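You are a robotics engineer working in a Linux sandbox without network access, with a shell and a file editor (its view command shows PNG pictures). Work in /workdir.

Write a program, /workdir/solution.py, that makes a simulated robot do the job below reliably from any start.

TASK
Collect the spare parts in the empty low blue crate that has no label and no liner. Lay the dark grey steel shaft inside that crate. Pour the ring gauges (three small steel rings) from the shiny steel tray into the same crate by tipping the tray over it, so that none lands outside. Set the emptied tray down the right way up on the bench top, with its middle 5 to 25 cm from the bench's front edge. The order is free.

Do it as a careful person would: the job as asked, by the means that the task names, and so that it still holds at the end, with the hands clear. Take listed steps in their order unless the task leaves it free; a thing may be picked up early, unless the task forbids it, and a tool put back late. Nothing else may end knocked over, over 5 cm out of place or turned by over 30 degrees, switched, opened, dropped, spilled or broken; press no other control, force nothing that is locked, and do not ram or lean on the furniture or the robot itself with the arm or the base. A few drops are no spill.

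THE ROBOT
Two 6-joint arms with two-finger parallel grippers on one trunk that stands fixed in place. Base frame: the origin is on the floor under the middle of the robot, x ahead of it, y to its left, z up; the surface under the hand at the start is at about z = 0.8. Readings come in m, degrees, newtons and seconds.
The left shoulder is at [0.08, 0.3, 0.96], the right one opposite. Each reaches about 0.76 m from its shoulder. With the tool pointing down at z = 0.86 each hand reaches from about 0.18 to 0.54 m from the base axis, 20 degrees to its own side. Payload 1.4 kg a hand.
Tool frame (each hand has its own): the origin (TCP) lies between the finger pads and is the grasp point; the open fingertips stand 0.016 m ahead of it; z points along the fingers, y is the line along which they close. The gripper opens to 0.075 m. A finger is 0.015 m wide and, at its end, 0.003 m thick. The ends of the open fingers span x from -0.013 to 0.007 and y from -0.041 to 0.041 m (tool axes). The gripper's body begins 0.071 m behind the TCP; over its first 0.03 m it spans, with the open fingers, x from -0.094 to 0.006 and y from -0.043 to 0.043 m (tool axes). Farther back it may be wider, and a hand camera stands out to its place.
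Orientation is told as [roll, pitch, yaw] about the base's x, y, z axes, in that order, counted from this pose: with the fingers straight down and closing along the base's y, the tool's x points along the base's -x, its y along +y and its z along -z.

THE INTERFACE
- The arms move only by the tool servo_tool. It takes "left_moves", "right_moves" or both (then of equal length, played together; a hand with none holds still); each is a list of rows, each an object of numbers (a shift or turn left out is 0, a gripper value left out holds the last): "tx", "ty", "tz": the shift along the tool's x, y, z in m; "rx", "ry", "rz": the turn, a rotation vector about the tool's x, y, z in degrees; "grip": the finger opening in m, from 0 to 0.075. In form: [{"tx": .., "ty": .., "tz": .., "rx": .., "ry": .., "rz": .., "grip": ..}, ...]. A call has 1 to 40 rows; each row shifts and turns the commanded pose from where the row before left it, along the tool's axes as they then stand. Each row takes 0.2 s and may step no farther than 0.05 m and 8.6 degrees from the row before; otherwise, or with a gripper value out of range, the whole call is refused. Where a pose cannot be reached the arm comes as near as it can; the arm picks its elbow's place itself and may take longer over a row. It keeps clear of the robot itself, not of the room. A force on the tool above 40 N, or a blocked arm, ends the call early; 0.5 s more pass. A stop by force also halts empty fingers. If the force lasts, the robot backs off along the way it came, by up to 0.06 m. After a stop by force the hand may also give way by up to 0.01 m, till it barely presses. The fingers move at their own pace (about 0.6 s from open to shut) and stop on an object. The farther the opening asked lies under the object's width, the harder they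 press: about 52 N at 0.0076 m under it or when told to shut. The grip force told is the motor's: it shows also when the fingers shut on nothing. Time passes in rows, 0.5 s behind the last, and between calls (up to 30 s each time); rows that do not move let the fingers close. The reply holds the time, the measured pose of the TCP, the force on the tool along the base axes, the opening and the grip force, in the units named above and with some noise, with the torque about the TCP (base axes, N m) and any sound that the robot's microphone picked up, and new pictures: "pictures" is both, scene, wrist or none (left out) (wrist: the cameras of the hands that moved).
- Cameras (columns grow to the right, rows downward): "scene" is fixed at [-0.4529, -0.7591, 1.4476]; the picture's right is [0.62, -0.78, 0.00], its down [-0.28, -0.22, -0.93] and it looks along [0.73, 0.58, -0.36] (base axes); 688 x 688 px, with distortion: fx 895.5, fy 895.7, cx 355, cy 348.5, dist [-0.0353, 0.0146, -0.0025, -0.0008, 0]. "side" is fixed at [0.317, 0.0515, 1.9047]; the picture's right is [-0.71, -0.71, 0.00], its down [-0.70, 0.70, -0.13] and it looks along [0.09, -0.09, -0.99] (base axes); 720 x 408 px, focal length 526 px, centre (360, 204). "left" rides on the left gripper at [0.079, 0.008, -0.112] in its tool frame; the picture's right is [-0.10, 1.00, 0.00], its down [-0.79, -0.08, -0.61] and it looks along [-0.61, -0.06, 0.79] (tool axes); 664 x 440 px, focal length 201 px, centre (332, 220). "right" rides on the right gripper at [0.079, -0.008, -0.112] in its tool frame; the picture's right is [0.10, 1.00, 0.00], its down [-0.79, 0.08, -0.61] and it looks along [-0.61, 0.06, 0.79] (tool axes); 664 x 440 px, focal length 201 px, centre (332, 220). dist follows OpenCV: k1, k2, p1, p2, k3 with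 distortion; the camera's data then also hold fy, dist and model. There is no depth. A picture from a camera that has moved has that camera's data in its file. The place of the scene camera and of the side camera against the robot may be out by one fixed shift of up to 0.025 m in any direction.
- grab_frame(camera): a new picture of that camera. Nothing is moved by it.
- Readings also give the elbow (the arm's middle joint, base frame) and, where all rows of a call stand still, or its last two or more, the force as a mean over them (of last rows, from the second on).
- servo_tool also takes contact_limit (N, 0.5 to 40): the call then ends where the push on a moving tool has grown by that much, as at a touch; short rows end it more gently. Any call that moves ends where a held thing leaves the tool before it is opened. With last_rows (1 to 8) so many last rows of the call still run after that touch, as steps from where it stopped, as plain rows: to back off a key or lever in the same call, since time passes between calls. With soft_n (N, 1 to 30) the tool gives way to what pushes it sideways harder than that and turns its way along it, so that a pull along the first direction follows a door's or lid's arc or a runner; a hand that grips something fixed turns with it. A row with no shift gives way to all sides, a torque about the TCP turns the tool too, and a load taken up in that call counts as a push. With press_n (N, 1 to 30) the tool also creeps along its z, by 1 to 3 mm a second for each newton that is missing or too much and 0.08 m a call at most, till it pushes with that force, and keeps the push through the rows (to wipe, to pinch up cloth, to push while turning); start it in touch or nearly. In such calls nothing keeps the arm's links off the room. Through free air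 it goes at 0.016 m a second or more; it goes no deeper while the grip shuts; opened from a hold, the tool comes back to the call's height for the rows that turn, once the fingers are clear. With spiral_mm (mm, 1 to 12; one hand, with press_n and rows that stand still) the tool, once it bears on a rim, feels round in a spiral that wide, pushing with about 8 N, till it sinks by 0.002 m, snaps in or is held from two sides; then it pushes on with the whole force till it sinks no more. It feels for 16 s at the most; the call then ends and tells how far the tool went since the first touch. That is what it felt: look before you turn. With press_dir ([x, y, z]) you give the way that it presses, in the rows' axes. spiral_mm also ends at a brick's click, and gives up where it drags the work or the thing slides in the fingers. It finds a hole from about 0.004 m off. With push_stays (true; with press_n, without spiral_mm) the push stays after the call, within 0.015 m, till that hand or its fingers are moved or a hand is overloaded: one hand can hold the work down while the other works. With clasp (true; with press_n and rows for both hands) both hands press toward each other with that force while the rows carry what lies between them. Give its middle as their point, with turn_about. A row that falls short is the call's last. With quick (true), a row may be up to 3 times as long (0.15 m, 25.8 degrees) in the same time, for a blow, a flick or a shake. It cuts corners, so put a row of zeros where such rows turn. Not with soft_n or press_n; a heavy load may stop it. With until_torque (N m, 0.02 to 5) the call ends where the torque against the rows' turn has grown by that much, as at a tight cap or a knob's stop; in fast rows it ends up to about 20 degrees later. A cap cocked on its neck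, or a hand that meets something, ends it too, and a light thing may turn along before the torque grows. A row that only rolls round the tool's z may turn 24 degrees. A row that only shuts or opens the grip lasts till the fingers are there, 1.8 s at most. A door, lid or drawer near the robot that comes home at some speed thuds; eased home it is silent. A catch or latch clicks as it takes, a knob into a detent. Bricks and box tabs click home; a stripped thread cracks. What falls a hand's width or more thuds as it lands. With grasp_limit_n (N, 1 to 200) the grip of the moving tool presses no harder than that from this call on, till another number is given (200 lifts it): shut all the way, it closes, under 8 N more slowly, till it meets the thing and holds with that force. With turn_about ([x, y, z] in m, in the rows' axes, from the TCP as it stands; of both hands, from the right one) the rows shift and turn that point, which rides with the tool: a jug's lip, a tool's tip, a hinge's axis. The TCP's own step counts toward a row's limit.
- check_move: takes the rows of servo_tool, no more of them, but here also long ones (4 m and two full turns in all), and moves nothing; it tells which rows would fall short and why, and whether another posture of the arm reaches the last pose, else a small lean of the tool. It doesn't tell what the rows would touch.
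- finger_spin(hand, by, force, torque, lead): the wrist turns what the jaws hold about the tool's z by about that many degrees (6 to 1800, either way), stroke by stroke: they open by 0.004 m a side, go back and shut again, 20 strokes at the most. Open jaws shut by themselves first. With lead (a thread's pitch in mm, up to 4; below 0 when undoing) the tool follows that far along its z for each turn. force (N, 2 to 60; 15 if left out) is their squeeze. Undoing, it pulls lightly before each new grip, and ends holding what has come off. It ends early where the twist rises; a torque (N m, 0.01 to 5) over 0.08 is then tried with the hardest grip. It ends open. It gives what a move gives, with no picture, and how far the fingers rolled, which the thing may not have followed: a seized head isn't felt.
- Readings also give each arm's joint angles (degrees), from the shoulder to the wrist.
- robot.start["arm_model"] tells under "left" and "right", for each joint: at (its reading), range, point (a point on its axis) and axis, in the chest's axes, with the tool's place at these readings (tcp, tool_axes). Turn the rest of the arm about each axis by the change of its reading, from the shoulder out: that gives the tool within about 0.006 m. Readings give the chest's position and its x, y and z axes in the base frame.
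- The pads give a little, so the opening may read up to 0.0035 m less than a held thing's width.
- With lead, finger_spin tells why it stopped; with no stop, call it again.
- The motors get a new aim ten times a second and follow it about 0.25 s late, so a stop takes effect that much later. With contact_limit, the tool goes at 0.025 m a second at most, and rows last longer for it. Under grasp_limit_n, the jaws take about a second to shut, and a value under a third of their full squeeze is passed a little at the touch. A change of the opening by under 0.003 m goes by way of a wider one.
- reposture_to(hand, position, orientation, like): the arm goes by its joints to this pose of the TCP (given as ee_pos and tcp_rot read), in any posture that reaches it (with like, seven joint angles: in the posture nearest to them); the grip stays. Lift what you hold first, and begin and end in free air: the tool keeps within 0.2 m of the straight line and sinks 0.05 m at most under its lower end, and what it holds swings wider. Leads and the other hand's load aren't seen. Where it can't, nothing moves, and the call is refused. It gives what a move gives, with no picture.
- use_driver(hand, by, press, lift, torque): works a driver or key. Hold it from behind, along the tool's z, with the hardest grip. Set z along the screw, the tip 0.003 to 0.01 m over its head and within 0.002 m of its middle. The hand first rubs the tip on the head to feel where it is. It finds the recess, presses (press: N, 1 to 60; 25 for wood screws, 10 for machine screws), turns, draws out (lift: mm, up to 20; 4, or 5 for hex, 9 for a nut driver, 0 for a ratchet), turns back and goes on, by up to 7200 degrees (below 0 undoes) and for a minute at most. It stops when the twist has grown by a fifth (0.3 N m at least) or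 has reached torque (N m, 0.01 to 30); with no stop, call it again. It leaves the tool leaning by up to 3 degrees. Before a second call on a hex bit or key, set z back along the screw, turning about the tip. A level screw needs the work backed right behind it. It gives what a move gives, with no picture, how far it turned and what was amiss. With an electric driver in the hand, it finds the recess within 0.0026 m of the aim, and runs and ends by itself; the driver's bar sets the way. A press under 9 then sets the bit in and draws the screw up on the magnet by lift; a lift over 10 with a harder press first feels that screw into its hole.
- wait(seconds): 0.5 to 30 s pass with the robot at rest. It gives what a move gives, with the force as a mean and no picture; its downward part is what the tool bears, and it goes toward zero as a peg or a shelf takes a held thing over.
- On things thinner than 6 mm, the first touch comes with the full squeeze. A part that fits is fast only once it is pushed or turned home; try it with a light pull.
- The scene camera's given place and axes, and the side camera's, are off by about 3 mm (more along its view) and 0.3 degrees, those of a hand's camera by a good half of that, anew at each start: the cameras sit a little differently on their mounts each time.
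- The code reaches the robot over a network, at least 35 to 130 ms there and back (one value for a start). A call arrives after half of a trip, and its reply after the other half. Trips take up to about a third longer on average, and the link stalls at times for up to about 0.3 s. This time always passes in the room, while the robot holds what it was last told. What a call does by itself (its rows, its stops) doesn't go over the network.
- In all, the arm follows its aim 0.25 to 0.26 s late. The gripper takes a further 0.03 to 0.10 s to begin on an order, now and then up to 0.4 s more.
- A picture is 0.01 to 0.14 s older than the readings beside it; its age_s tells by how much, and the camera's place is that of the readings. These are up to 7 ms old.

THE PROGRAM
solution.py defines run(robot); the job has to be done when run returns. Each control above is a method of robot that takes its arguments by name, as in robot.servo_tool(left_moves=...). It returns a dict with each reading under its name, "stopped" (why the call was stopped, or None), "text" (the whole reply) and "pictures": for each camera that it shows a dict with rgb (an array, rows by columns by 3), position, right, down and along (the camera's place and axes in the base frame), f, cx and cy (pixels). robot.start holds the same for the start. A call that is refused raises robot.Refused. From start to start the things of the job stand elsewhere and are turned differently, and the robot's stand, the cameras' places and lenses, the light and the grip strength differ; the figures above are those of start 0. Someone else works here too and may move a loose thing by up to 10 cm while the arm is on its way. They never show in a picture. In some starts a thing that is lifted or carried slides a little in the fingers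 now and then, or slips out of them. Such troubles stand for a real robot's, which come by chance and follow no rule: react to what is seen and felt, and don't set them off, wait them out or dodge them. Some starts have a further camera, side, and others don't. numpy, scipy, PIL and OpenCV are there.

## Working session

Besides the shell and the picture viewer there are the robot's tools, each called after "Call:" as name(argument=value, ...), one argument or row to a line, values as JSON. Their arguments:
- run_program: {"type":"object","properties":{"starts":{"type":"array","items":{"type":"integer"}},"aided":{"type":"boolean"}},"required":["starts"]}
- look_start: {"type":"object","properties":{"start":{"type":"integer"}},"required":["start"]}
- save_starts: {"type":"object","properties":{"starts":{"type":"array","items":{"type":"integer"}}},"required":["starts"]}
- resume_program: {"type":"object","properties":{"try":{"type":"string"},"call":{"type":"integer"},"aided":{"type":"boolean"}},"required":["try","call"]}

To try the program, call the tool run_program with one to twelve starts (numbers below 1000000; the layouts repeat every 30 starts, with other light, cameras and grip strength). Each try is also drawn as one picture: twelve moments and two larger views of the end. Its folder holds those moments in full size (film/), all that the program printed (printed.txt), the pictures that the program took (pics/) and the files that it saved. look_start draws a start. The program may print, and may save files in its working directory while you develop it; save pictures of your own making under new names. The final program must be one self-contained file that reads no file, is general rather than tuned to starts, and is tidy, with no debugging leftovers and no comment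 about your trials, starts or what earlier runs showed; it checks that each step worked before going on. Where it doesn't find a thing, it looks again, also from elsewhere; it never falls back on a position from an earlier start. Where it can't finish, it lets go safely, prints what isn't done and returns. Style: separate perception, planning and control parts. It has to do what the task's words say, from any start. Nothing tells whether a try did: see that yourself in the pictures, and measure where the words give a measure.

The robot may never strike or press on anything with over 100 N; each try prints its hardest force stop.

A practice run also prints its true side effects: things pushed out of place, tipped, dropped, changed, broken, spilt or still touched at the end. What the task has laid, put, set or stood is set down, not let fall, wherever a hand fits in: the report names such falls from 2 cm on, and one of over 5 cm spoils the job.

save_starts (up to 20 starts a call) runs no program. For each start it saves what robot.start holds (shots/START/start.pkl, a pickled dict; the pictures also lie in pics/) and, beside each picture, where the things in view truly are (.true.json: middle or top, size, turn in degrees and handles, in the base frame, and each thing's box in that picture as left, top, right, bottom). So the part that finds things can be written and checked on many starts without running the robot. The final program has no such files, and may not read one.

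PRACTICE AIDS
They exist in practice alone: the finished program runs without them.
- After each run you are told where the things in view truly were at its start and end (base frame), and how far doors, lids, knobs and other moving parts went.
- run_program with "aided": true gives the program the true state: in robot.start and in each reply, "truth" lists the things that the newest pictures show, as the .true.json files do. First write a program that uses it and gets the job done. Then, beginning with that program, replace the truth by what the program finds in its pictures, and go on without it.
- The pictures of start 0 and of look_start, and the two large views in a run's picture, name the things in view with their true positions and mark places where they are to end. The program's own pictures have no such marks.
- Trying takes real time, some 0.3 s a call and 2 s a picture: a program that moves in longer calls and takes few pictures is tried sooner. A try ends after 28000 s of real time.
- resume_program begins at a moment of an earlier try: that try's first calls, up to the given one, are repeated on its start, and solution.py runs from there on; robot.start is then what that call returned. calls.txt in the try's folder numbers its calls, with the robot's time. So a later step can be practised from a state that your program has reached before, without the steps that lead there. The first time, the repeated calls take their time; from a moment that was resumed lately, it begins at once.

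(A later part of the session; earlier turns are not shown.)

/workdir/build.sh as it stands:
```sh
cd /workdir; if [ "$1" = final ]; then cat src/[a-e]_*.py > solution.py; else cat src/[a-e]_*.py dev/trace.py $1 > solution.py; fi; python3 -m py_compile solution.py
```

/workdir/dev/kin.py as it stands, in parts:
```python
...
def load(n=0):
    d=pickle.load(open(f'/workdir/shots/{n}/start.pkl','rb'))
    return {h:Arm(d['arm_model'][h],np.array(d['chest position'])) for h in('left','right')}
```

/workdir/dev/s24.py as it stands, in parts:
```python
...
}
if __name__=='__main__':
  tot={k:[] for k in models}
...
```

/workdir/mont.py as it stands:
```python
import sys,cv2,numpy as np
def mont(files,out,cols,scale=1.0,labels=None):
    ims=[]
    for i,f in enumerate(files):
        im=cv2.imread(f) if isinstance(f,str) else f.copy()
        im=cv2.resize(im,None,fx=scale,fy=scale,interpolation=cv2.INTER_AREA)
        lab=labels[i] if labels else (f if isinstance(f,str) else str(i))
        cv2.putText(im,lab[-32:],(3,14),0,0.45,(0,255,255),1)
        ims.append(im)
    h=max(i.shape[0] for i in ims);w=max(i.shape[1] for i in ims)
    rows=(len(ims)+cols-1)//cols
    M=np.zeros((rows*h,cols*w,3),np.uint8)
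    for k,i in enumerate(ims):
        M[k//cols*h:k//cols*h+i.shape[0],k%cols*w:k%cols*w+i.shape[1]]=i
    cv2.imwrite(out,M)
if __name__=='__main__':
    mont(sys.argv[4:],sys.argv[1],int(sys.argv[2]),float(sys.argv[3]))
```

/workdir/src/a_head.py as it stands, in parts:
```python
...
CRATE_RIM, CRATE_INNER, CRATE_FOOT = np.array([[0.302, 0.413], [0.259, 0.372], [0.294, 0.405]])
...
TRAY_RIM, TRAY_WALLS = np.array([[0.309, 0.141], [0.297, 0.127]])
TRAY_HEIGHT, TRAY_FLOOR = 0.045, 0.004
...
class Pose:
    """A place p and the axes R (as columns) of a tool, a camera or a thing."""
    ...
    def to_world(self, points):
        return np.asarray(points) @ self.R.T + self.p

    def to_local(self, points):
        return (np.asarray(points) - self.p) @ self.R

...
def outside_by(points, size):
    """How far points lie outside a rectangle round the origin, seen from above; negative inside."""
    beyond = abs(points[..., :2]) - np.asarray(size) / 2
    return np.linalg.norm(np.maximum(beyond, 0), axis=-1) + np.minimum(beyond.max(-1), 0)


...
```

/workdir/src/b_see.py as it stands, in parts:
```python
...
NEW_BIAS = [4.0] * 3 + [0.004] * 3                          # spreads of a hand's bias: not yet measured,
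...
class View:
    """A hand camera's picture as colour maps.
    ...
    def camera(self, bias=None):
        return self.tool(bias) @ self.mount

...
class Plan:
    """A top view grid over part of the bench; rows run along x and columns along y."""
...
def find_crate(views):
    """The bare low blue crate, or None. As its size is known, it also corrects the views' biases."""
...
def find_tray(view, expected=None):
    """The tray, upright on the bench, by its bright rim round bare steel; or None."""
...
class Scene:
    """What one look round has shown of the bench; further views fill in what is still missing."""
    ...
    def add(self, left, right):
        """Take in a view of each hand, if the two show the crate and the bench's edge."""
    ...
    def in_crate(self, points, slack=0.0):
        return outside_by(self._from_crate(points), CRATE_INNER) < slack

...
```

```bash
cd /workdir; cat src/e_job.py; cat dev/trace.py dev/s28.py dev/pv.py dev/ed.py dev/t_drop.py
```

```text
class Job:
    """The job's steps. Each starts from a fresh survey and raises Setback where a check fails."""

    def __init__(self, robot):
        self.hands = {side: Hand(robot, side) for side in SIDES}
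        self.scene = None
        self.shaft_laid = self.tray_tipped = self.tray_stood = False      # by a hand, not by a fall

    # ---- looking and getting about

    def planner(self, hand):
        return Planner(hand.side, hand.bias, self.scene)

    def travel(self, hand, goal, opening):
        """Take an empty hand to the goal, clear of what is known to stand on the bench."""
        hand.move(self.planner(hand).route(hand.pose, goal, hand_points(opening), 0.04), opening=opening)

    def withdraw(self, hand):
        """Raise an empty hand from among the things on the bench."""
        if hand.pose.p[2] < BENCH_Z + 0.13:
            goal = Pose(np.r_[hand.pose.p[:2], BENCH_Z + 0.14], hand.pose.R)
            hand.move([self.planner(hand).eased(goal, hand_points(hand.opening), 0.01)], 0.02)

    def look(self, hand, find):
        """What find makes of a new view from the hand, whose bias is corrected on the way."""
        view = hand.look(OLD_BIAS)
        correct_by_crate(view, self.scene.crate)
        finding = find(view)
        hand.bias = view.bias
        return finding

    def survey(self):
        """Look over the bench afresh, from further viewpoints as long as something is not found."""
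        scene = Scene()
        for viewpoint in VIEWPOINTS:
            for hand in self.hands.values():
                self.withdraw(hand)
                self.travel(hand, self.planner(hand).survey_pose(viewpoint), 0.0)
            views = {side: hand.look(NEW_BIAS) for side, hand in self.hands.items()}
            scene.add(**views)
            for side, hand in self.hands.items():
                hand.bias = views[side].bias
            self.scene = scene if scene.crate else self.scene
            if scene.tray and scene.shaft and (scene.rings == RING_COUNT or not self.tray_tipped):
                return
        required(scene.crate, "the empty blue crate is not found")

    def crate_has_moved(self, busy, load):
        """Have the free hand check the crate's place, and keep the new one if it has changed.

        load holds points, in the tool's frame, on what the busy hand carries.
        """
        view = next(hand for hand in self.hands.values() if hand is not busy).look(FRESH_BIAS)
        for points in (hand_points(busy.opening), load):
            view.ignore(busy.pose.to_world(points))
        crate = required(refind_crate(view, self.scene.crate), "the crate is out of sight")
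        if crate.near(self.scene.crate, 0.015, 4):
            return False
        self.scene.crate = crate
        return True

    # ---- the shaft

    def take_shaft(self, hand):
        """Grip the shaft at its middle and lift it; returns its pose in the tool."""
        shaft = self.scene.shaft
        for _ in range(ATTEMPTS):
            planner = self.planner(hand)
            grasp = required(planner.shaft_grasp(shaft), "the shaft is out of reach")
            held = grasp.inverse() @ shaft
            hover = planner.eased(grasp.shifted(-0.07 * grasp.R[:, 2]), hand_points(SHAFT_OPENING), 0.01)
            self.travel(hand, hover, SHAFT_OPENING)
            before, seen = shaft, self.look(hand, partial(self.scene.shaft_in, expected=shaft))
            shaft = required(seen, "the shaft has gone").facing_like(before)
            if shaft.near(before, 0.02, 8):
                break
        else:
            raise Setback("the shaft does not stay in place")
        grasp = shaft @ held.inverse()
        near = grasp.shifted(-0.025 * grasp.R[:, 2])
        hand.move([near], 0.015)
        hand.settle(near)
        hand.touch_down(grasp, 0.0)
        hand.take(0.005, 0.013, "shaft")
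        hand.carry([near, planner.eased(hover.shifted(0.025 * Z), loaded_points(held, SHAFT_POINTS), 0.025)])
        return held

    def lay_shaft(self):
        hand = self.hands[side_of(required(self.scene.shaft, "the shaft is not found"))]
        self.shaft_laid = False
        held = self.take_shaft(hand)
        points = loaded_points(held, SHAFT_POINTS)
        for _ in range(ATTEMPTS):
            planner = self.planner(hand)
            place = required(planner.shaft_place(held, hand.pose), "the crate is out of reach")
            above = planner.eased(place.shifted(0.085 * Z), points, 0.025)
            hand.carry(planner.route(hand.pose, above, points, 0.03), 0.025, 6)
            if not self.crate_has_moved(hand, held.to_world(SHAFT_POINTS)):
                break
        else:
            raise Setback("the crate does not stay in place")
        near = place.shifted(0.02 * Z)
        hand.carry([near], 0.015)
        hand.settle(near)
        hand.touch_down(place, 0.004)
        hand.release(0.03)
        self.shaft_laid = True
        hand.move([near, above], 0.02)

    # ---- the tray

    def take_tray(self, hand):
        """Grip the tray by a long wall and lift it; returns its pose in the tool."""
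        tray = self.scene.tray
        for _ in range(ATTEMPTS):
            planner = self.planner(hand)
            before, grasp = required(planner.tray_grasp(tray), "the tray is out of reach")
            held = grasp.inverse() @ before
            self.travel(hand, planner.tray_hover(before, grasp), WALL_OPENING)
            seen = self.look(hand, partial(find_tray, expected=before))
            tray = required(seen, "the tray has gone").facing_like(before)
            if tray.near(before, 0.012, 5):
                break
        else:
            raise Setback("the tray does not stay in place")
        grasp = tray @ held.inverse()
        hand.move([grasp.shifted(0.02 * Z)], 0.015)
        hand.move([grasp], 0.008)
        hand.settle(grasp, 0.003)
        hand.take(0.001, 0.007, "tray")
        self.tray_stood = False
        lift = self.planner(hand).lifting_path(tray, held)
        hand.carry([lift[0].shifted(0.012 * Z)], 0.008)
        hand.carry(lift[1:], 0.012, 3)
        return held

    def tray_hold(self, hand, grasped, most_turn):
        """The tray's pose in the tool as the hand's camera shows it now."""
        angle = turn_in_hand(hand.look(OLD_BIAS), grasped)
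        if abs(angle) > most_turn:
            raise Setback("the tray has turned in the fingers")
        return Pose(np.zeros(3), turn(Y, angle)) @ grasped

    def tip_tray(self, hand, grasped):
        """Tip the held tray over the crate until it is well past upright, and back."""
        held = self.tray_hold(hand, grasped, 12)
        for _ in range(ATTEMPTS):
            planner = self.planner(hand)
            rising, pouring = planner.tipping_path(held)
            hand.carry(planner.route(hand.pose, rising[0], loaded_points(held, TRAY_POINTS), 0.03, TRAY_SAG))
            before, held = held, self.tray_hold(hand, grasped, 12)
            if not self.crate_has_moved(hand, held.to_world(TRAY_POINTS)) and held.near(before, 0.02, 4):
                break
        else:
            raise Setback("the crate or the tray does not stay in place")
        hand.carry(rising[1:])
        pouring = [pose.shifted(0.015 * Z) for pose in pouring]        # the arm sinks as the tool comes level
        self.tray_tipped = True
        hand.there_and_back(pouring, pouring[-3::-2] + rising[:0:-1])
        hand.carry(rising[:1])

    def set_tray_down(self, hand, grasped):
        planner, held = self.planner(hand), self.tray_hold(hand, grasped, 30)
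        for _ in range(ATTEMPTS):
            place = required(planner.tray_place(held), "there is no room for the tray")
            lowering = planner.lifting_path(place @ held, held)[::-1]
            route = planner.route(hand.pose, lowering[0], loaded_points(held, TRAY_POINTS), 0.03, TRAY_SAG)
            hand.carry(route, 0.03, 6)
            before, held = held, self.tray_hold(hand, grasped, 30)
            if held.near(before, 0.02, 4):
                break
        hand.carry(lowering[1:], 0.015)
        hand.set_down(place, WALL_OPENING)
        self.tray_stood = True
        hand.move([place.shifted(0.02 * Z), planner.tray_hover(place @ held, place)], 0.02)

    def pour_rings(self):
        hand = self.hands[side_of(required(self.scene.tray, "the tray is not found"))]
        grasped = self.take_tray(hand)
        self.tip_tray(hand, grasped)
        self.set_tray_down(hand, grasped)

    def stand_tray(self):
        hand = self.hands[side_of(required(self.scene.tray, "the tray is not found"))]
        self.set_tray_down(hand, self.take_tray(hand))

    # ---- the whole

    def open_points(self):
        """What the last survey shows as not done, each with the step that does it."""
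        scene, points = self.scene, {}
        inside = scene.shaft and scene.in_crate(scene.shaft.to_world(SHAFT_POINTS), 0.02).all()
        if not (inside and self.shaft_laid):
            points["the shaft is not laid in the crate"] = self.lay_shaft
        if scene.rings < RING_COUNT:
            points[f"only {scene.rings} of the {RING_COUNT} rings show in the crate"] = self.pour_rings
        if not (scene.tray and self.tray_stood and 0.065 < scene.edge.depth(scene.tray.p) < 0.235):
            points["the tray is not set down by the bench's front edge"] = self.stand_tray
        return points

    def work(self):
        """Survey and take the next open step, until none is left; returns what is not done."""
        attempts, undone = Counter(), ["the things of the job are not found"]
        while attempts[self.survey] < ATTEMPTS:
            step = self.survey
            try:
                step()
                undone = self.open_points()
                step = first(step for step in undone.values() if attempts[step] < ATTEMPTS)
                if step is None:
                    break
                step()
            except Setback as setback:
                print(f"Setback: {setback}.")
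                for hand in self.hands.values():
                    hand.recover()
            attempts[step] += 1
        return list(undone)


def run(robot):
    undone = Job(robot).work()
    print("Not done: " + "; ".join(undone) + "." if undone else "The job is done.")


import pickle, functools
LOG=[]
np.set_printoptions(precision=3,suppress=True,linewidth=170)
def TRACE(h):
    L=h.reply;n=h.side;p=tool_pose(L,n)
    extra=[l for l in L['text'].split('\n') if not l.startswith(('left_','right_','chest','time_s','left joints','right joints')) and 'picture' not in l[:12]]
    open('trace.txt','a').write(f"t={L['time_s']:.1f} {n[0]} p={h.pose.p.round(3)} z={h.pose.R[:,2].round(2)} lag={((p.p-h.aim.p)*1e3).round().astype(int)} F={L[n+'_ft_force']} op={L[n+'_opening']} q={[round(a) for i,a in enumerate(L[n+'_joint angles']) if i!=2]} {L['stopped'] or ''} {' | '.join(extra)[:200]}\n")
    if L.get('pictures'): LOG.append((n,h.bias.copy(),L,STACK[-1],dict(STATE))); pickle.dump(LOG,open('log.pkl','wb'))
def NOTE(*a): open('trace.txt','a').write('# '+' '.join(map(str,a))+'\n')
STACK=['']; STATE={}
def SHOW(o):
    if isinstance(o,Pose): return f"{o.p.round(3)}/{o.yaw:.1f}"
    if isinstance(o,tuple): return '('+','.join(map(SHOW,o))+')'
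    return str(o)
_send0=Hand._send
class _Spy:
    def __init__(s,robot,hand): s.r,s.h=robot,hand; s.start=robot.start; s.Refused=robot.Refused
    def wait(s,**k):
        s.h.reply=s.r.wait(**k); TRACE(s.h); return s.h.reply
    def reposture_to(s,**k):
        NOTE('reposture'); s.h.reply=s.r.reposture_to(**k); TRACE(s.h); return s.h.reply
    def servo_tool(s,**k):
        s.h.reply=s.r.servo_tool(**k); TRACE(s.h); return s.h.reply
_init0=Hand.__init__
def _init(self,robot,side): _init0(self,robot,side); self.robot=_Spy(robot,self)
Hand.__init__=_init
def _wrap(owner,name,after=None,push=False):
    f=owner[name] if isinstance(owner,dict) else getattr(owner,name)
    @functools.wraps(f)
    def g(*a,**k):
        if push: NOTE('>>',name); STACK.append(name)
        try: r=f(*a,**k)
        except Setback as e:
            if push: NOTE('SETBACK in',name,e)
            raise
        finally:
            if push: STACK.pop()
        if after: after(r,*a,*k.values())
        return r
    owner.__setitem__(name,g) if isinstance(owner,dict) else setattr(owner,name,g)
for _n in ('survey','take_shaft','lay_shaft','tip_tray','set_tray_down'): _wrap(Job,_n,push=True)
_wrap(Job,'take_tray',lambda r,*a:STATE.update(held=(r.p,r.R)),push=True)
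_wrap(Hand,'recover',push=True)
_wrap(Scene,'add',lambda r,s,*a:(NOTE('scene crate',SHOW(s.crate),'tray',SHOW(s.tray),'shaft',SHOW(s.shaft),'rings',s.rings,'bias',[v.bias[:3].round(1) for v in s.views[-2:]]),s.crate and STATE.update(crate=(s.crate.p,s.crate.R))))
_wrap(Scene,'shaft_in',lambda r,*a:len(a)>2 and NOTE('shaft',SHOW(r)))
_wrap(globals(),'find_tray',lambda r,*a:len(a)>1 and NOTE('tray',SHOW(r)))
_wrap(globals(),'refind_crate',lambda r,*a:NOTE('crate',SHOW(r)))
_wrap(globals(),'correct_by_crate',lambda r,v,c:NOTE('crate confirmed' if v.spread is FRESH_BIAS else 'crate NOT confirmed',v.bias[:3].round(1),(v.bias[3:]*1e3).round()))
for _n in ('shaft_grasp','shaft_place','tray_grasp'): _wrap(Planner,_n,lambda r,*a,_n=_n:NOTE(_n,SHOW(r)))
_wrap(Planner,'tray_place',lambda r,s,h:NOTE('tray_place',SHOW(r),r and SHOW(r@h)))
_wrap(globals(),'turn_in_hand',lambda r,*a:NOTE('turn_in_hand',r))
_wrap(Hand,'_arrive',lambda r,h,p:np.linalg.norm(h.pose.p-p.p)>.015 and NOTE('miss','loaded' if h.trail else 'empty',round(1e3*np.linalg.norm(h.pose.p-p.p))))
from pv import *
log=pickle.load(open('/workdir/runs/016_start125/log.pkl','rb')); ims=[]
i=max(k for k,e in enumerate(log) if e[3]=='set_tray_down' and not any(x[3]=='take_tray' for x in log[[j for j,y in enumerate(log) if y[3]=='set_tray_down'][0]:k]))
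V=[View(r,n,b,NEW_BIAS) for n,b,r,*_ in log[i+1:i+7]]
for k in range(0,6,2): c=find_crate(V[k:k+2])
plan = Plan((-.1,-.1), (.06,.1), 0.0005)
P=c.to_world(np.dstack([plan.xy,np.full(plan.xy.shape[:2],.022)]))
for v in V:
    im=cv2.remap(np.ascontiguousarray(v.rgb[...,::-1]),v.project(P).astype(np.float32),None,cv2.INTER_CUBIC); ims.append(im)
mont(ims,'/workdir/v/a.png',3,1)
import sys,pickle,glob,time,json
sys.path.insert(0,'/workdir')
from mont import mont
import os
for f in sorted(glob.glob('/workdir/src/[a-e]_*.py')): exec(compile(open(f).read(),f,'exec'))
np.set_printoptions(precision=3,suppress=True,linewidth=170)
def tr(r,name):
    T=r['truth']; T=T['things'] if isinstance(T,dict) else T
    t=[t for t in T if name in t['name'] and 'centre' in t]
    return t[0] if t else None
def tpose(t): return Pose.flat(*t['centre'][:2],BENCH_Z,t['yaw'])
def overlay(view,items,s=1.0,mask=True):
    im=np.ascontiguousarray(view.rgb[...,::-1]).copy()
    if mask: im[view.maps['free']<.5]=im[view.maps['free']<.5]//2+np.uint8([60,0,60])
    im=cv2.resize(im,None,fx=s,fy=s,interpolation=cv2.INTER_CUBIC)
    for it in items:
        if callable(it[0]):
            model,pose=it; P=np.vstack([pose.to_world(e.points) for e in model(pose.to_local(view.camera().p))]); col=(0,0,255)
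        else: P,col=it
        for u in (view.project(P)+.5)*s-.5:
            if abs(u).max()<5000: cv2.circle(im,tuple((u*8).astype(int)),8,col,-1,cv2.LINE_AA,3)
    return im
def TRACE(h): pass
def NOTE(*a): print("   #",*a)
def edit(f,pairs):
    f='/workdir/'+f; s=open(f).read()
    for a,b in pairs:
        if isinstance(a,tuple): i=s.index(a[0]); a=s[i:s.index(a[1],i)]
        assert s.count(a)==1,(s.count(a),a); s=s.replace(a,b)
    open(f,'w').write(s)

# test only: let go of the held thing once, at a chosen waypoint, to exercise the recovery
_carry=Hand.carry; _N={'left':0,'right':0}
def _pick(robot):
    k=int(abs(robot.start['left_ee_pos'][0]*1e4+robot.start['right_ee_pos'][2]*1e4+robot.start['left_tcp_rot'][0]*10))
    return k
PLAN={}
def carry(self,path,*a):
    for pose in path:
        _carry(self,[pose],*a); _N[self.side]+=1
        if _N[self.side]==PLAN.get(self.side):
            NOTE('TEST DROP',self.side,self.pose.p); print('test drop',self.side,self.pose.p)
            self.robot.servo_tool(**{self.side+'_moves':[{'grip':.022},{},{'grip':0.}]}); self._send([{}])
Hand.carry=carry
_run=run
def run(robot):
    k=_pick(robot); PLAN.update(left=2+k%4); _run(robot)
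```

```bash
cd /workdir; sh build.sh final; cat > dev/s29.py <<'E'
from pv import *
# collect the end surveys (after a pour) of all logged runs
out=[]
for d in sorted(glob.glob('/workdir/runs/0*')):
    f=d+'/log.pkl'
    if not os.path.exists(f): continue
    try: log=pickle.load(open(f,'rb'))
    except Exception as e: print(d,e); continue
    if len(log[0])<4: print(d,'old'); continue
    steps=[e[3] for e in log]
    groups=[];cur=[];poured=False
    for e in log:
        if e[3]=='survey': cur.append(e)
        else:
            if cur: groups.append((poured,cur)); cur=[]
            if e[3]=='set_tray_down': poured=True
    if cur: groups.append((poured,cur))
    print(d[-12:],[(p,len(g)) for p,g in groups])
    for k,(p,g) in enumerate(groups): out.append((d.split('/')[-1],k,p,[(e[0],e[1],e[2]) for e in g]))
pickle.dump(out,open('/tmp/surveys.pkl','wb'))
E
cd dev; python3 s29.py; nproc
```

```text
2Traceback (most recent call last):
  File "/workdir/dev/s29.py", line 10, in <module>
    steps=[e[3] for e in log]
           ~^^^
KeyError: 3
```

```bash
cd /workdir/dev; sed -i "s/if len(log\[0\])<4:/if not isinstance(log[0],tuple) or len(log[0])<4:/" s29.py; python3 s29.py
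```

```text
/workdir/runs/002_start0 old
/workdir/runs/003_start1 old
/workdir/runs/004_start1 old
/workdir/runs/005_start0 old
/workdir/runs/005_start4 old
/workdir/runs/005_start7 old
/workdir/runs/006_start32 old
/workdir/runs/006_start33 old
/workdir/runs/006_start36 old
/workdir/runs/006_start39 old
/workdir/runs/006_start44 old
/workdir/runs/006_start48 old
/workdir/runs/007_start60 old
/workdir/runs/007_start62 old
/workdir/runs/007_start66 old
/workdir/runs/007_start69 old
/workdir/runs/007_start71 old
/workdir/runs/007_start74 old
/workdir/runs/007_start77 old
/workdir/runs/007_start78 old
/workdir/runs/008_start60 old
/workdir/runs/008_start62 old
/workdir/runs/008_start74 old
009_start100 [(False, 2), (False, 2), (True, 2)]
009_start101 [(False, 6), (False, 2), (False, 6), (True, 4)]
/009_start90 [(False, 2), (False, 2), (True, 2)]
/009_start91 [(False, 2), (False, 2), (False, 2), (False, 2), (True, 2)]
/009_start92 [(False, 2), (False, 2), (True, 6)]
/009_start93 [(False, 2), (False, 2), (True, 2)]
/009_start94 [(False, 2), (False, 2), (True, 2)]
/009_start95 [(False, 2), (False, 2), (True, 6)]
/009_start96 [(False, 2), (False, 2), (True, 2)]
/009_start97 [(False, 2), (False, 2), (True, 2)]
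/009_start98 [(False, 2), (False, 2), (False, 2), (True, 2)]
/009_start99 [(False, 2), (False, 2), (True, 2)]
013_start121 [(False, 2), (False, 2), (False, 2), (False, 2), (True, 2)]
013_start122 [(False, 2), (False, 2), (True, 2)]
013_start126 [(False, 2), (False, 2), (False, 2), (False, 2), (False, 2), (True, 2)]
013_start131 [(False, 2), (False, 2), (False, 2), (True, 2)]
013_start134 [(False, 2), (False, 2), (True, 6)]
013_start138 [(False, 2), (False, 2), (False, 2), (False, 2), (False, 2), (False, 2), (False, 2), (False, 2), (False, 2), (False, 2)]
014_start121 []
015_start120 [(False, 2), (False, 2), (True, 4)]
015_start123 [(False, 2), (False, 2), (True, 2)]
015_start126 [(False, 2), (False, 2), (True, 2)]
015_start132 [(False, 2), (False, 2), (True, 2)]
015_start133 [(False, 2), (False, 2), (False, 2), (True, 2)]
015_start134 [(False, 2), (False, 2), (True, 2)]
015_start135 [(False, 2), (False, 2), (True, 2)]
015_start138 [(False, 2), (False, 2), (True, 2)]
016_start124 [(False, 2), (False, 2), (False, 2), (True, 2)]
016_start125 [(False, 2), (False, 2), (False, 2), (True, 6), (True, 6), (True, 6)]
016_start127 [(False, 2), (False, 2), (False, 2), (True, 2)]
016_start128 [(False, 2), (False, 2), (False, 2), (True, 2)]
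016_start129 [(False, 2), (False, 2), (False, 2), (True, 2)]
```

```bash
cd /workdir; ls runs/016_start125 runs/009_start92; cat > dev/s30.py <<'E'
from pv import *
S=pickle.load(open('/tmp/surveys.pkl','rb')); out=[]
for name,k,poured,g in S:
    if not poured and k!=1: continue
    sc=Scene()
    for i in range(0,len(g),2):
        V={n:View(r,n,b,NEW_BIAS) for n,b,r in g[i:i+2]}
        sc.add(**V)
        if not poured: break
    if sc.crate is None: print(name,k,'no crate'); continue
    for v in sc.views: v.maps={'free':v.maps['free'].astype(np.uint8)}
    out.append((name,k,poured,sc.crate,sc.shaft,sc.views)); print(name,k,poured,len(sc.views),sc.rings,sc.shaft is not None and sc.in_crate(sc.shaft.p),flush=True)
pickle.dump([(a,b,c,(d.p,d.R),e and (e.p,e.R),[dict(rgb=v.rgb,free=v.maps['free'],cam=(v.camera().p,v.camera().R),f=v.focal,c=v.centre,side=v.side) for v in f]) for a,b,c,d,e,f in out],open('/tmp/rings.pkl','wb'))
E
cd dev; time python3 s30.py
```

```text
runs/009_start92:
calls.txt
film
film.png
log.pkl
pics
printed.txt
solution.py
trace.txt

runs/016_start125:
calls.txt
film
film.png
log.pkl
pics
printed.txt
solution.py
trace.txt
009_start100 1 False 2 0 True
009_start100 2 True 2 3 True
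009_start101 1 False 2 0 True
009_start101 3 True 4 3 True
009_start90 1 False 2 0 True
009_start90 2 True 2 3 True
009_start91 1 False 2 0 False
009_start91 4 True 2 3 True
009_start92 1 False 2 0 True
009_start92 2 True 6 2 True
009_start93 1 False 2 0 True
009_start93 2 True 2 3 True
009_start94 1 False 2 0 True
009_start94 2 True 2 3 True
009_start95 1 False 2 0 True
009_start95 2 True 6 3 True
009_start96 1 False 2 0 True
009_start96 2 True 2 3 True
009_start97 1 False 2 0 True
009_start97 2 True 2 3 True
009_start98 1 False 2 0 True
009_start98 3 True 2 3 True
009_start99 1 False 2 0 True
009_start99 2 True 2 3 True
013_start121 1 False 2 0 True
013_start121 4 True 2 3 True
013_start122 1 False 2 0 True
013_start122 2 True 2 3 True
013_start126 1 False 2 0 False
013_start126 5 True 2 3 False
013_start131 1 False 2 0 True
013_start131 3 True 2 3 True
013_start134 1 False 2 0 True
013_start134 2 True 6 3 True
013_start138 1 False 2 0 True
015_start120 1 False 2 0 True
015_start120 2 True 4 3 True
015_start123 1 False 2 0 True
015_start123 2 True 2 3 True
015_start126 1 False 2 0 True
015_start126 2 True 2 3 True
015_start132 1 False 2 0 True
015_start132 2 True 2 3 True
015_start133 1 False 2 0 True
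015_start133 3 True 2 3 True
015_start134 1 False 2 0 True
015_start134 2 True 2 3 True
015_start135 1 False 2 0 True
015_start135 2 True 2 3 True
015_start138 1 False 2 0 True
015_start138 2 True 2 3 True
016_start124 1 False 2 0 False
016_start124 3 True 2 3 True
016_start125 1 False 2 0 False
016_start125 3 True 6 2 True
016_start125 4 True 6 2 True
016_start125 5 True 6 3 True
016_start127 1 False 2 0 False
016_start127 3 True 2 3 True
016_start128 1 False 2 0 False
016_start128 3 True 2 3 True
016_start129 1 False 2 2 True
016_start129 3 True 2 3 True
real	7m39.687s
user	7m38.970s
sys	0m0.668s
```

```bash
cd /workdir/dev; cat > s31.py <<'E'
from pv import *
D=pickle.load(open('/tmp/rings.pkl','rb'))
def proj(v,P):
    l=Pose(*v['cam']).to_local(P); return (l[...,:2]/l[...,2:]*v['f']+v['c']).astype(np.float32)
def top(v,crate,step=.001,z=.022):
    plan=Plan(-CRATE_INNER/2-.005,CRATE_INNER/2+.005,step)
    P=crate.to_world(np.dstack([plan.xy,np.full(plan.xy.shape[:2],z)]))
    return cv2.remap(np.ascontiguousarray(v['rgb'][...,::-1]),proj(v,P),None,cv2.INTER_CUBIC)
if __name__=='__main__':
    ims=[]
    sel=[d for d in D if d[2] and len(d[5])>2]+[d for d in D if d[0]=='016_start129' and not d[2]]
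    for name,k,p,c,s,V in sel[int(sys.argv[1]):int(sys.argv[2])]:
        for i in range(4):
            if i<len(V): im=top(V[i],Pose(*c))
            else: im=im*0
            cv2.putText(im,f'{name[4:]} {k} v{i}',(5,262),0,.45,(255,255,255)); ims.append(im)
    mont(ims,'/workdir/v/a.png',4,1)
E
python3 s31.py 0 5
```

```text
(no output)
```

View /workdir/v/a.png

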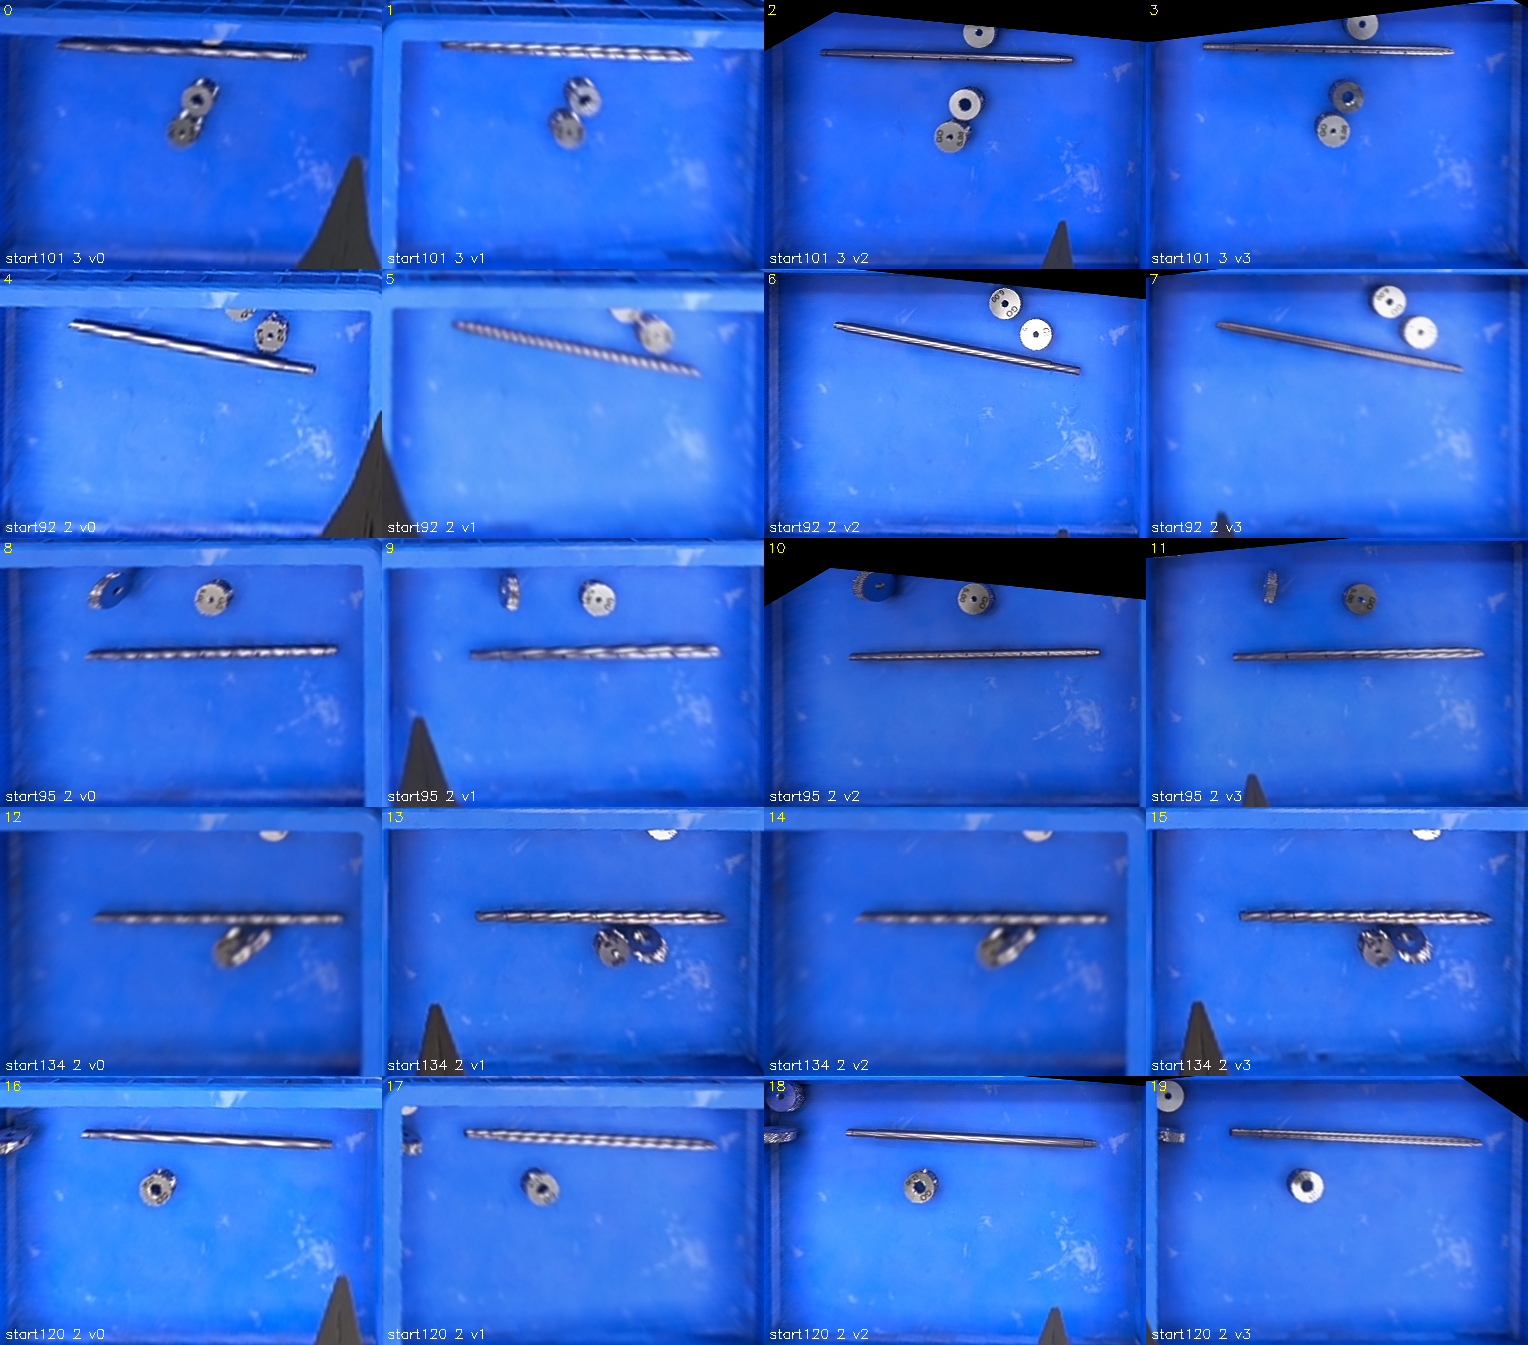

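```bash
cd /workdir/dev; cat > s32.py <<'E'
from pv import *
S=pickle.load(open('/tmp/surveys.pkl','rb')); out=[]
import multiprocessing as mp
cv2.setNumThreads(1)
def job(a):
    name,k,poured,g=a; res=[]
    for i in range(0,len(g),2):
        V={n:View(r,n,b,NEW_BIAS) for n,b,r in g[i:i+2]}
        c=find_crate(list(V.values()))
        if c is None: continue
        v=V['right']; t=find_tray(v)
        if t is None: continue
        res.append(dict(rgb=v.rgb,free=v.maps['free'].astype(np.uint8),cam=(v.camera().p,v.camera().R),f=v.focal,c=v.centre,tray=(t.p,t.R),i=i//2))
    return name,k,poured,res
with mp.Pool(2) as p: out=p.map(job,[a for a in S if a[2] or a[1]==0],1)
pickle.dump(out,open('/tmp/trays.pkl','wb'))
E
time python3 s32.py
cat > s33.py <<'E'
from pv import *
from s31 import proj
T=pickle.load(open('/tmp/trays.pkl','rb'))
def ttop(v,step=.001,z=.012):
    plan=Plan(-TRAY_RIM/2-.005,TRAY_RIM/2+.005,step)
    P=Pose(*v['tray']).to_world(np.dstack([plan.xy,np.full(plan.xy.shape[:2],z)]))
    return np.ascontiguousarray(cv2.remap(np.ascontiguousarray(v['rgb'][...,::-1]),proj(v,P),None,cv2.INTER_CUBIC))
if __name__=='__main__':
    ims=[]
    for name,k,p,V in T:
        if p!=int(sys.argv[1]): continue
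        for v in V:
            im=ttop(v); cv2.putText(im,f"{name[9:]} {k} v{v['i']}",(30,12),0,.45,(0,0,255)); ims.append(im)
    print(len(ims)); mont(ims[:44],'/workdir/v/a.png',11,1)
E
python3 s33.py 1
```

```text
46
real	3m57.933s
user	7m41.597s
sys	0m3.465s
```

View /workdir/v/a.png

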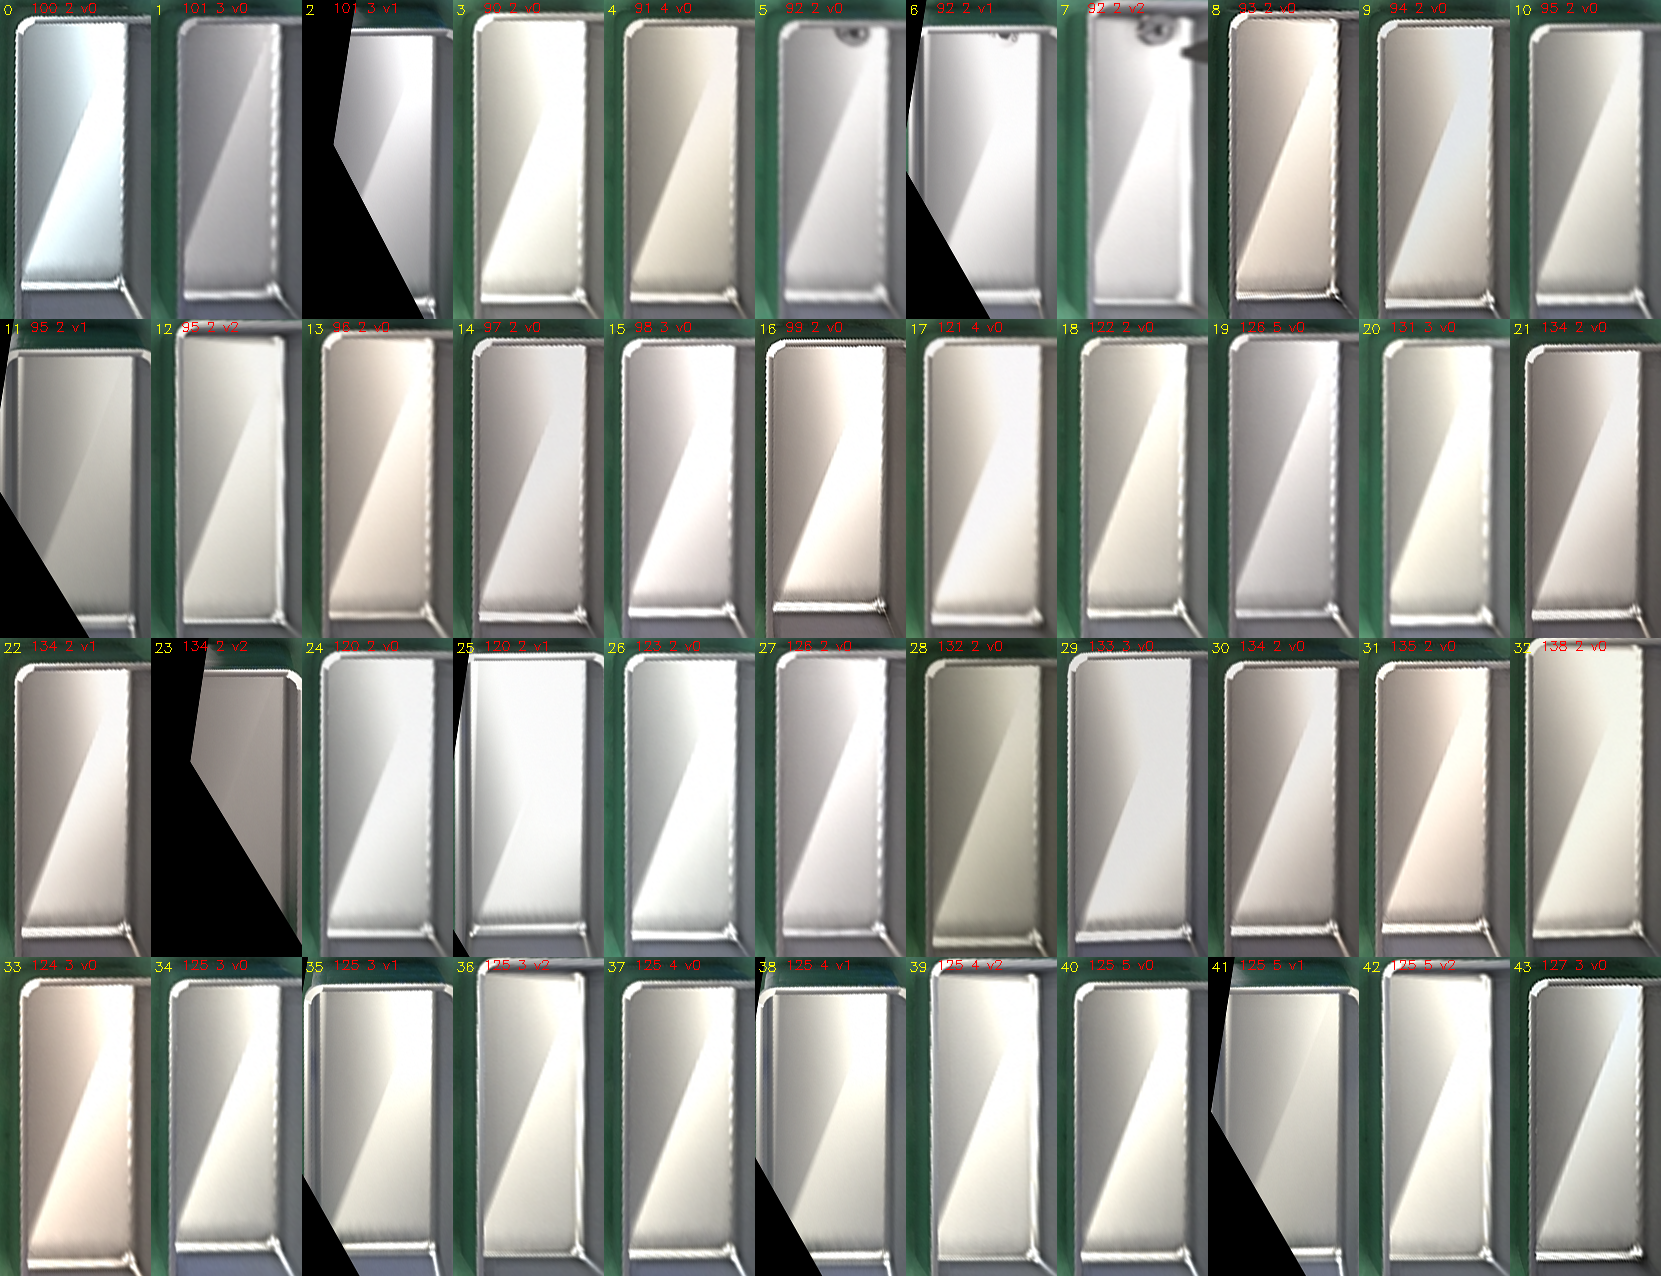

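```bash
cd /workdir/dev; python3 s33.py 0
```

```text
32
```

View /workdir/v/a.png

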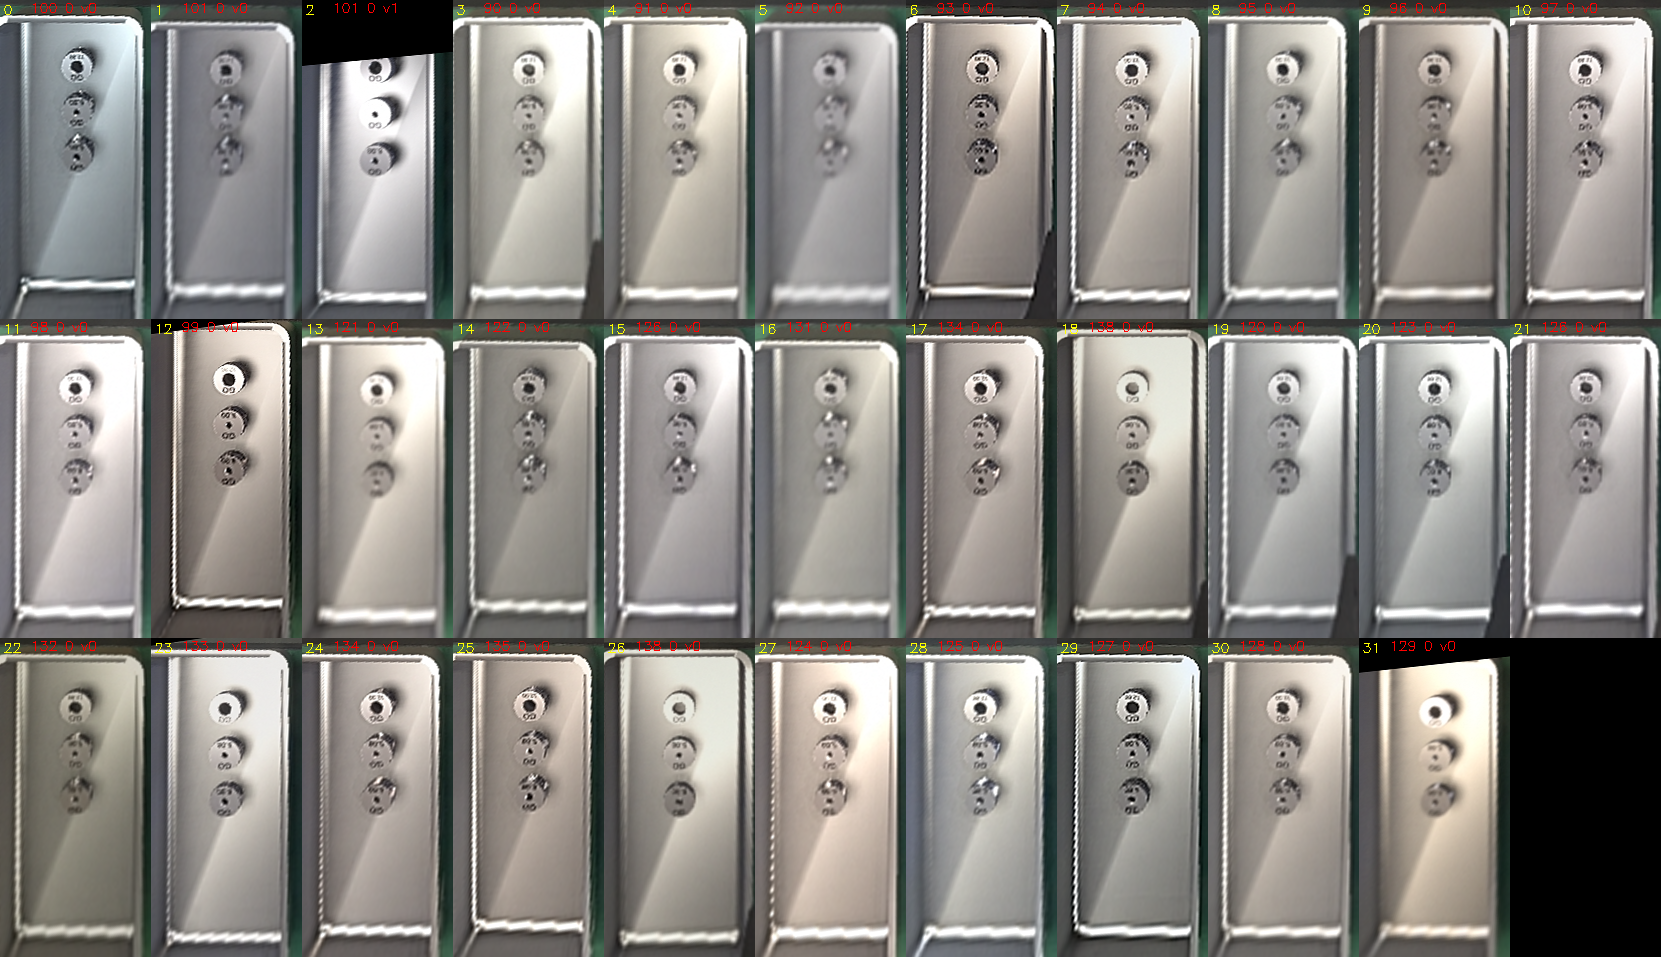

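```bash
cd /workdir/dev; cat > s34.py <<'E'
from pv import *
from s31 import proj
T=pickle.load(open('/tmp/trays.pkl','rb'))
def spots(v,margin=0.004):
    tray=Pose(*v['tray']); plan=Plan(-TRAY_RIM/2,TRAY_RIM/2,0.002)
    local=np.dstack([plan.xy,np.full(plan.xy.shape[:2],TRAY_FLOOR+.008)])
    px=proj(v,tray.to_world(local))
    g=np.log(cv2.GaussianBlur(v['rgb'][...,1].astype(np.float32),(0,0),.7)+15)
    shade=cv2.remap(g,px,None,cv2.INTER_LINEAR); free=cv2.remap(v['free'].astype(np.float32),px,None,cv2.INTER_LINEAR)
    eye=tray.to_local(v['cam'][0])
    atrim=local+(eye-local)*((TRAY_HEIGHT-local[...,2:])/(eye[2]-local[...,2:]))
    seen=(free>.99)&(outside_by(atrim,TRAY_WALLS)<-margin)&(outside_by(local,TRAY_WALLS)<-0.012)
    lines=[np.ones((1,9),np.uint8),np.ones((9,1),np.uint8),np.eye(7,dtype=np.uint8),np.eye(7,dtype=np.uint8)[::-1].copy()]
    dark=np.min([cv2.morphologyEx(shade,cv2.MORPH_BLACKHAT,k) for k in lines],0)
    return dark*seen,seen
ims=[];R=[]
for name,k,p,V in T:
    for v in V:
        d,seen=spots(v); m=cv2.blur(d,(5,5))
        per=[m[int((x+.1545)/.002)-9:int((x+.1545)/.002)+9].max() for x in (-.085,-.04,.003)]
        R.append((p,name,k,v['i'],m.max(),per,seen.mean()))
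        if p: ims.append(cv2.resize(np.uint8(np.clip(np.dstack([m*6000+seen*40,m*6000,m*6000]),0,255)),None,fx=2,fy=2))
for r in sorted([r for r in R if r[0]],key=lambda r:-r[4])[:12]: print(r[:5],round(r[6],2))
print('full',np.sort(np.array([r[5] for r in R if not r[0]]).ravel())[:14])
mont(ims[:44],'/workdir/v/a.png',11,1)
E
python3 s34.py
```

```text
(True, '009_start92', 2, 2, np.float32(0.16631562)) 0.51
(True, '009_start92', 2, 0, np.float32(0.16428232)) 0.56
(True, '009_start93', 2, 0, np.float32(0.079152584)) 0.59
(True, '009_start90', 2, 0, np.float32(0.07294689)) 0.59
(True, '009_start92', 2, 1, np.float32(0.071077846)) 0.55
(True, '015_start138', 2, 0, np.float32(0.07104733)) 0.62
(True, '016_start129', 3, 0, np.float32(0.06990517)) 0.61
(True, '009_start97', 2, 0, np.float32(0.06518234)) 0.58
(True, '015_start123', 2, 0, np.float32(0.060957927)) 0.58
(True, '013_start126', 5, 0, np.float32(0.060525227)) 0.58
(True, '016_start125', 3, 0, np.float32(0.060386695)) 0.57
(True, '009_start94', 2, 0, np.float32(0.057141054)) 0.6
full [0.122 0.14  0.141 0.142 0.143 0.146 0.149 0.157 0.16  0.162 0.162 0.175 0.18  0.184]
```

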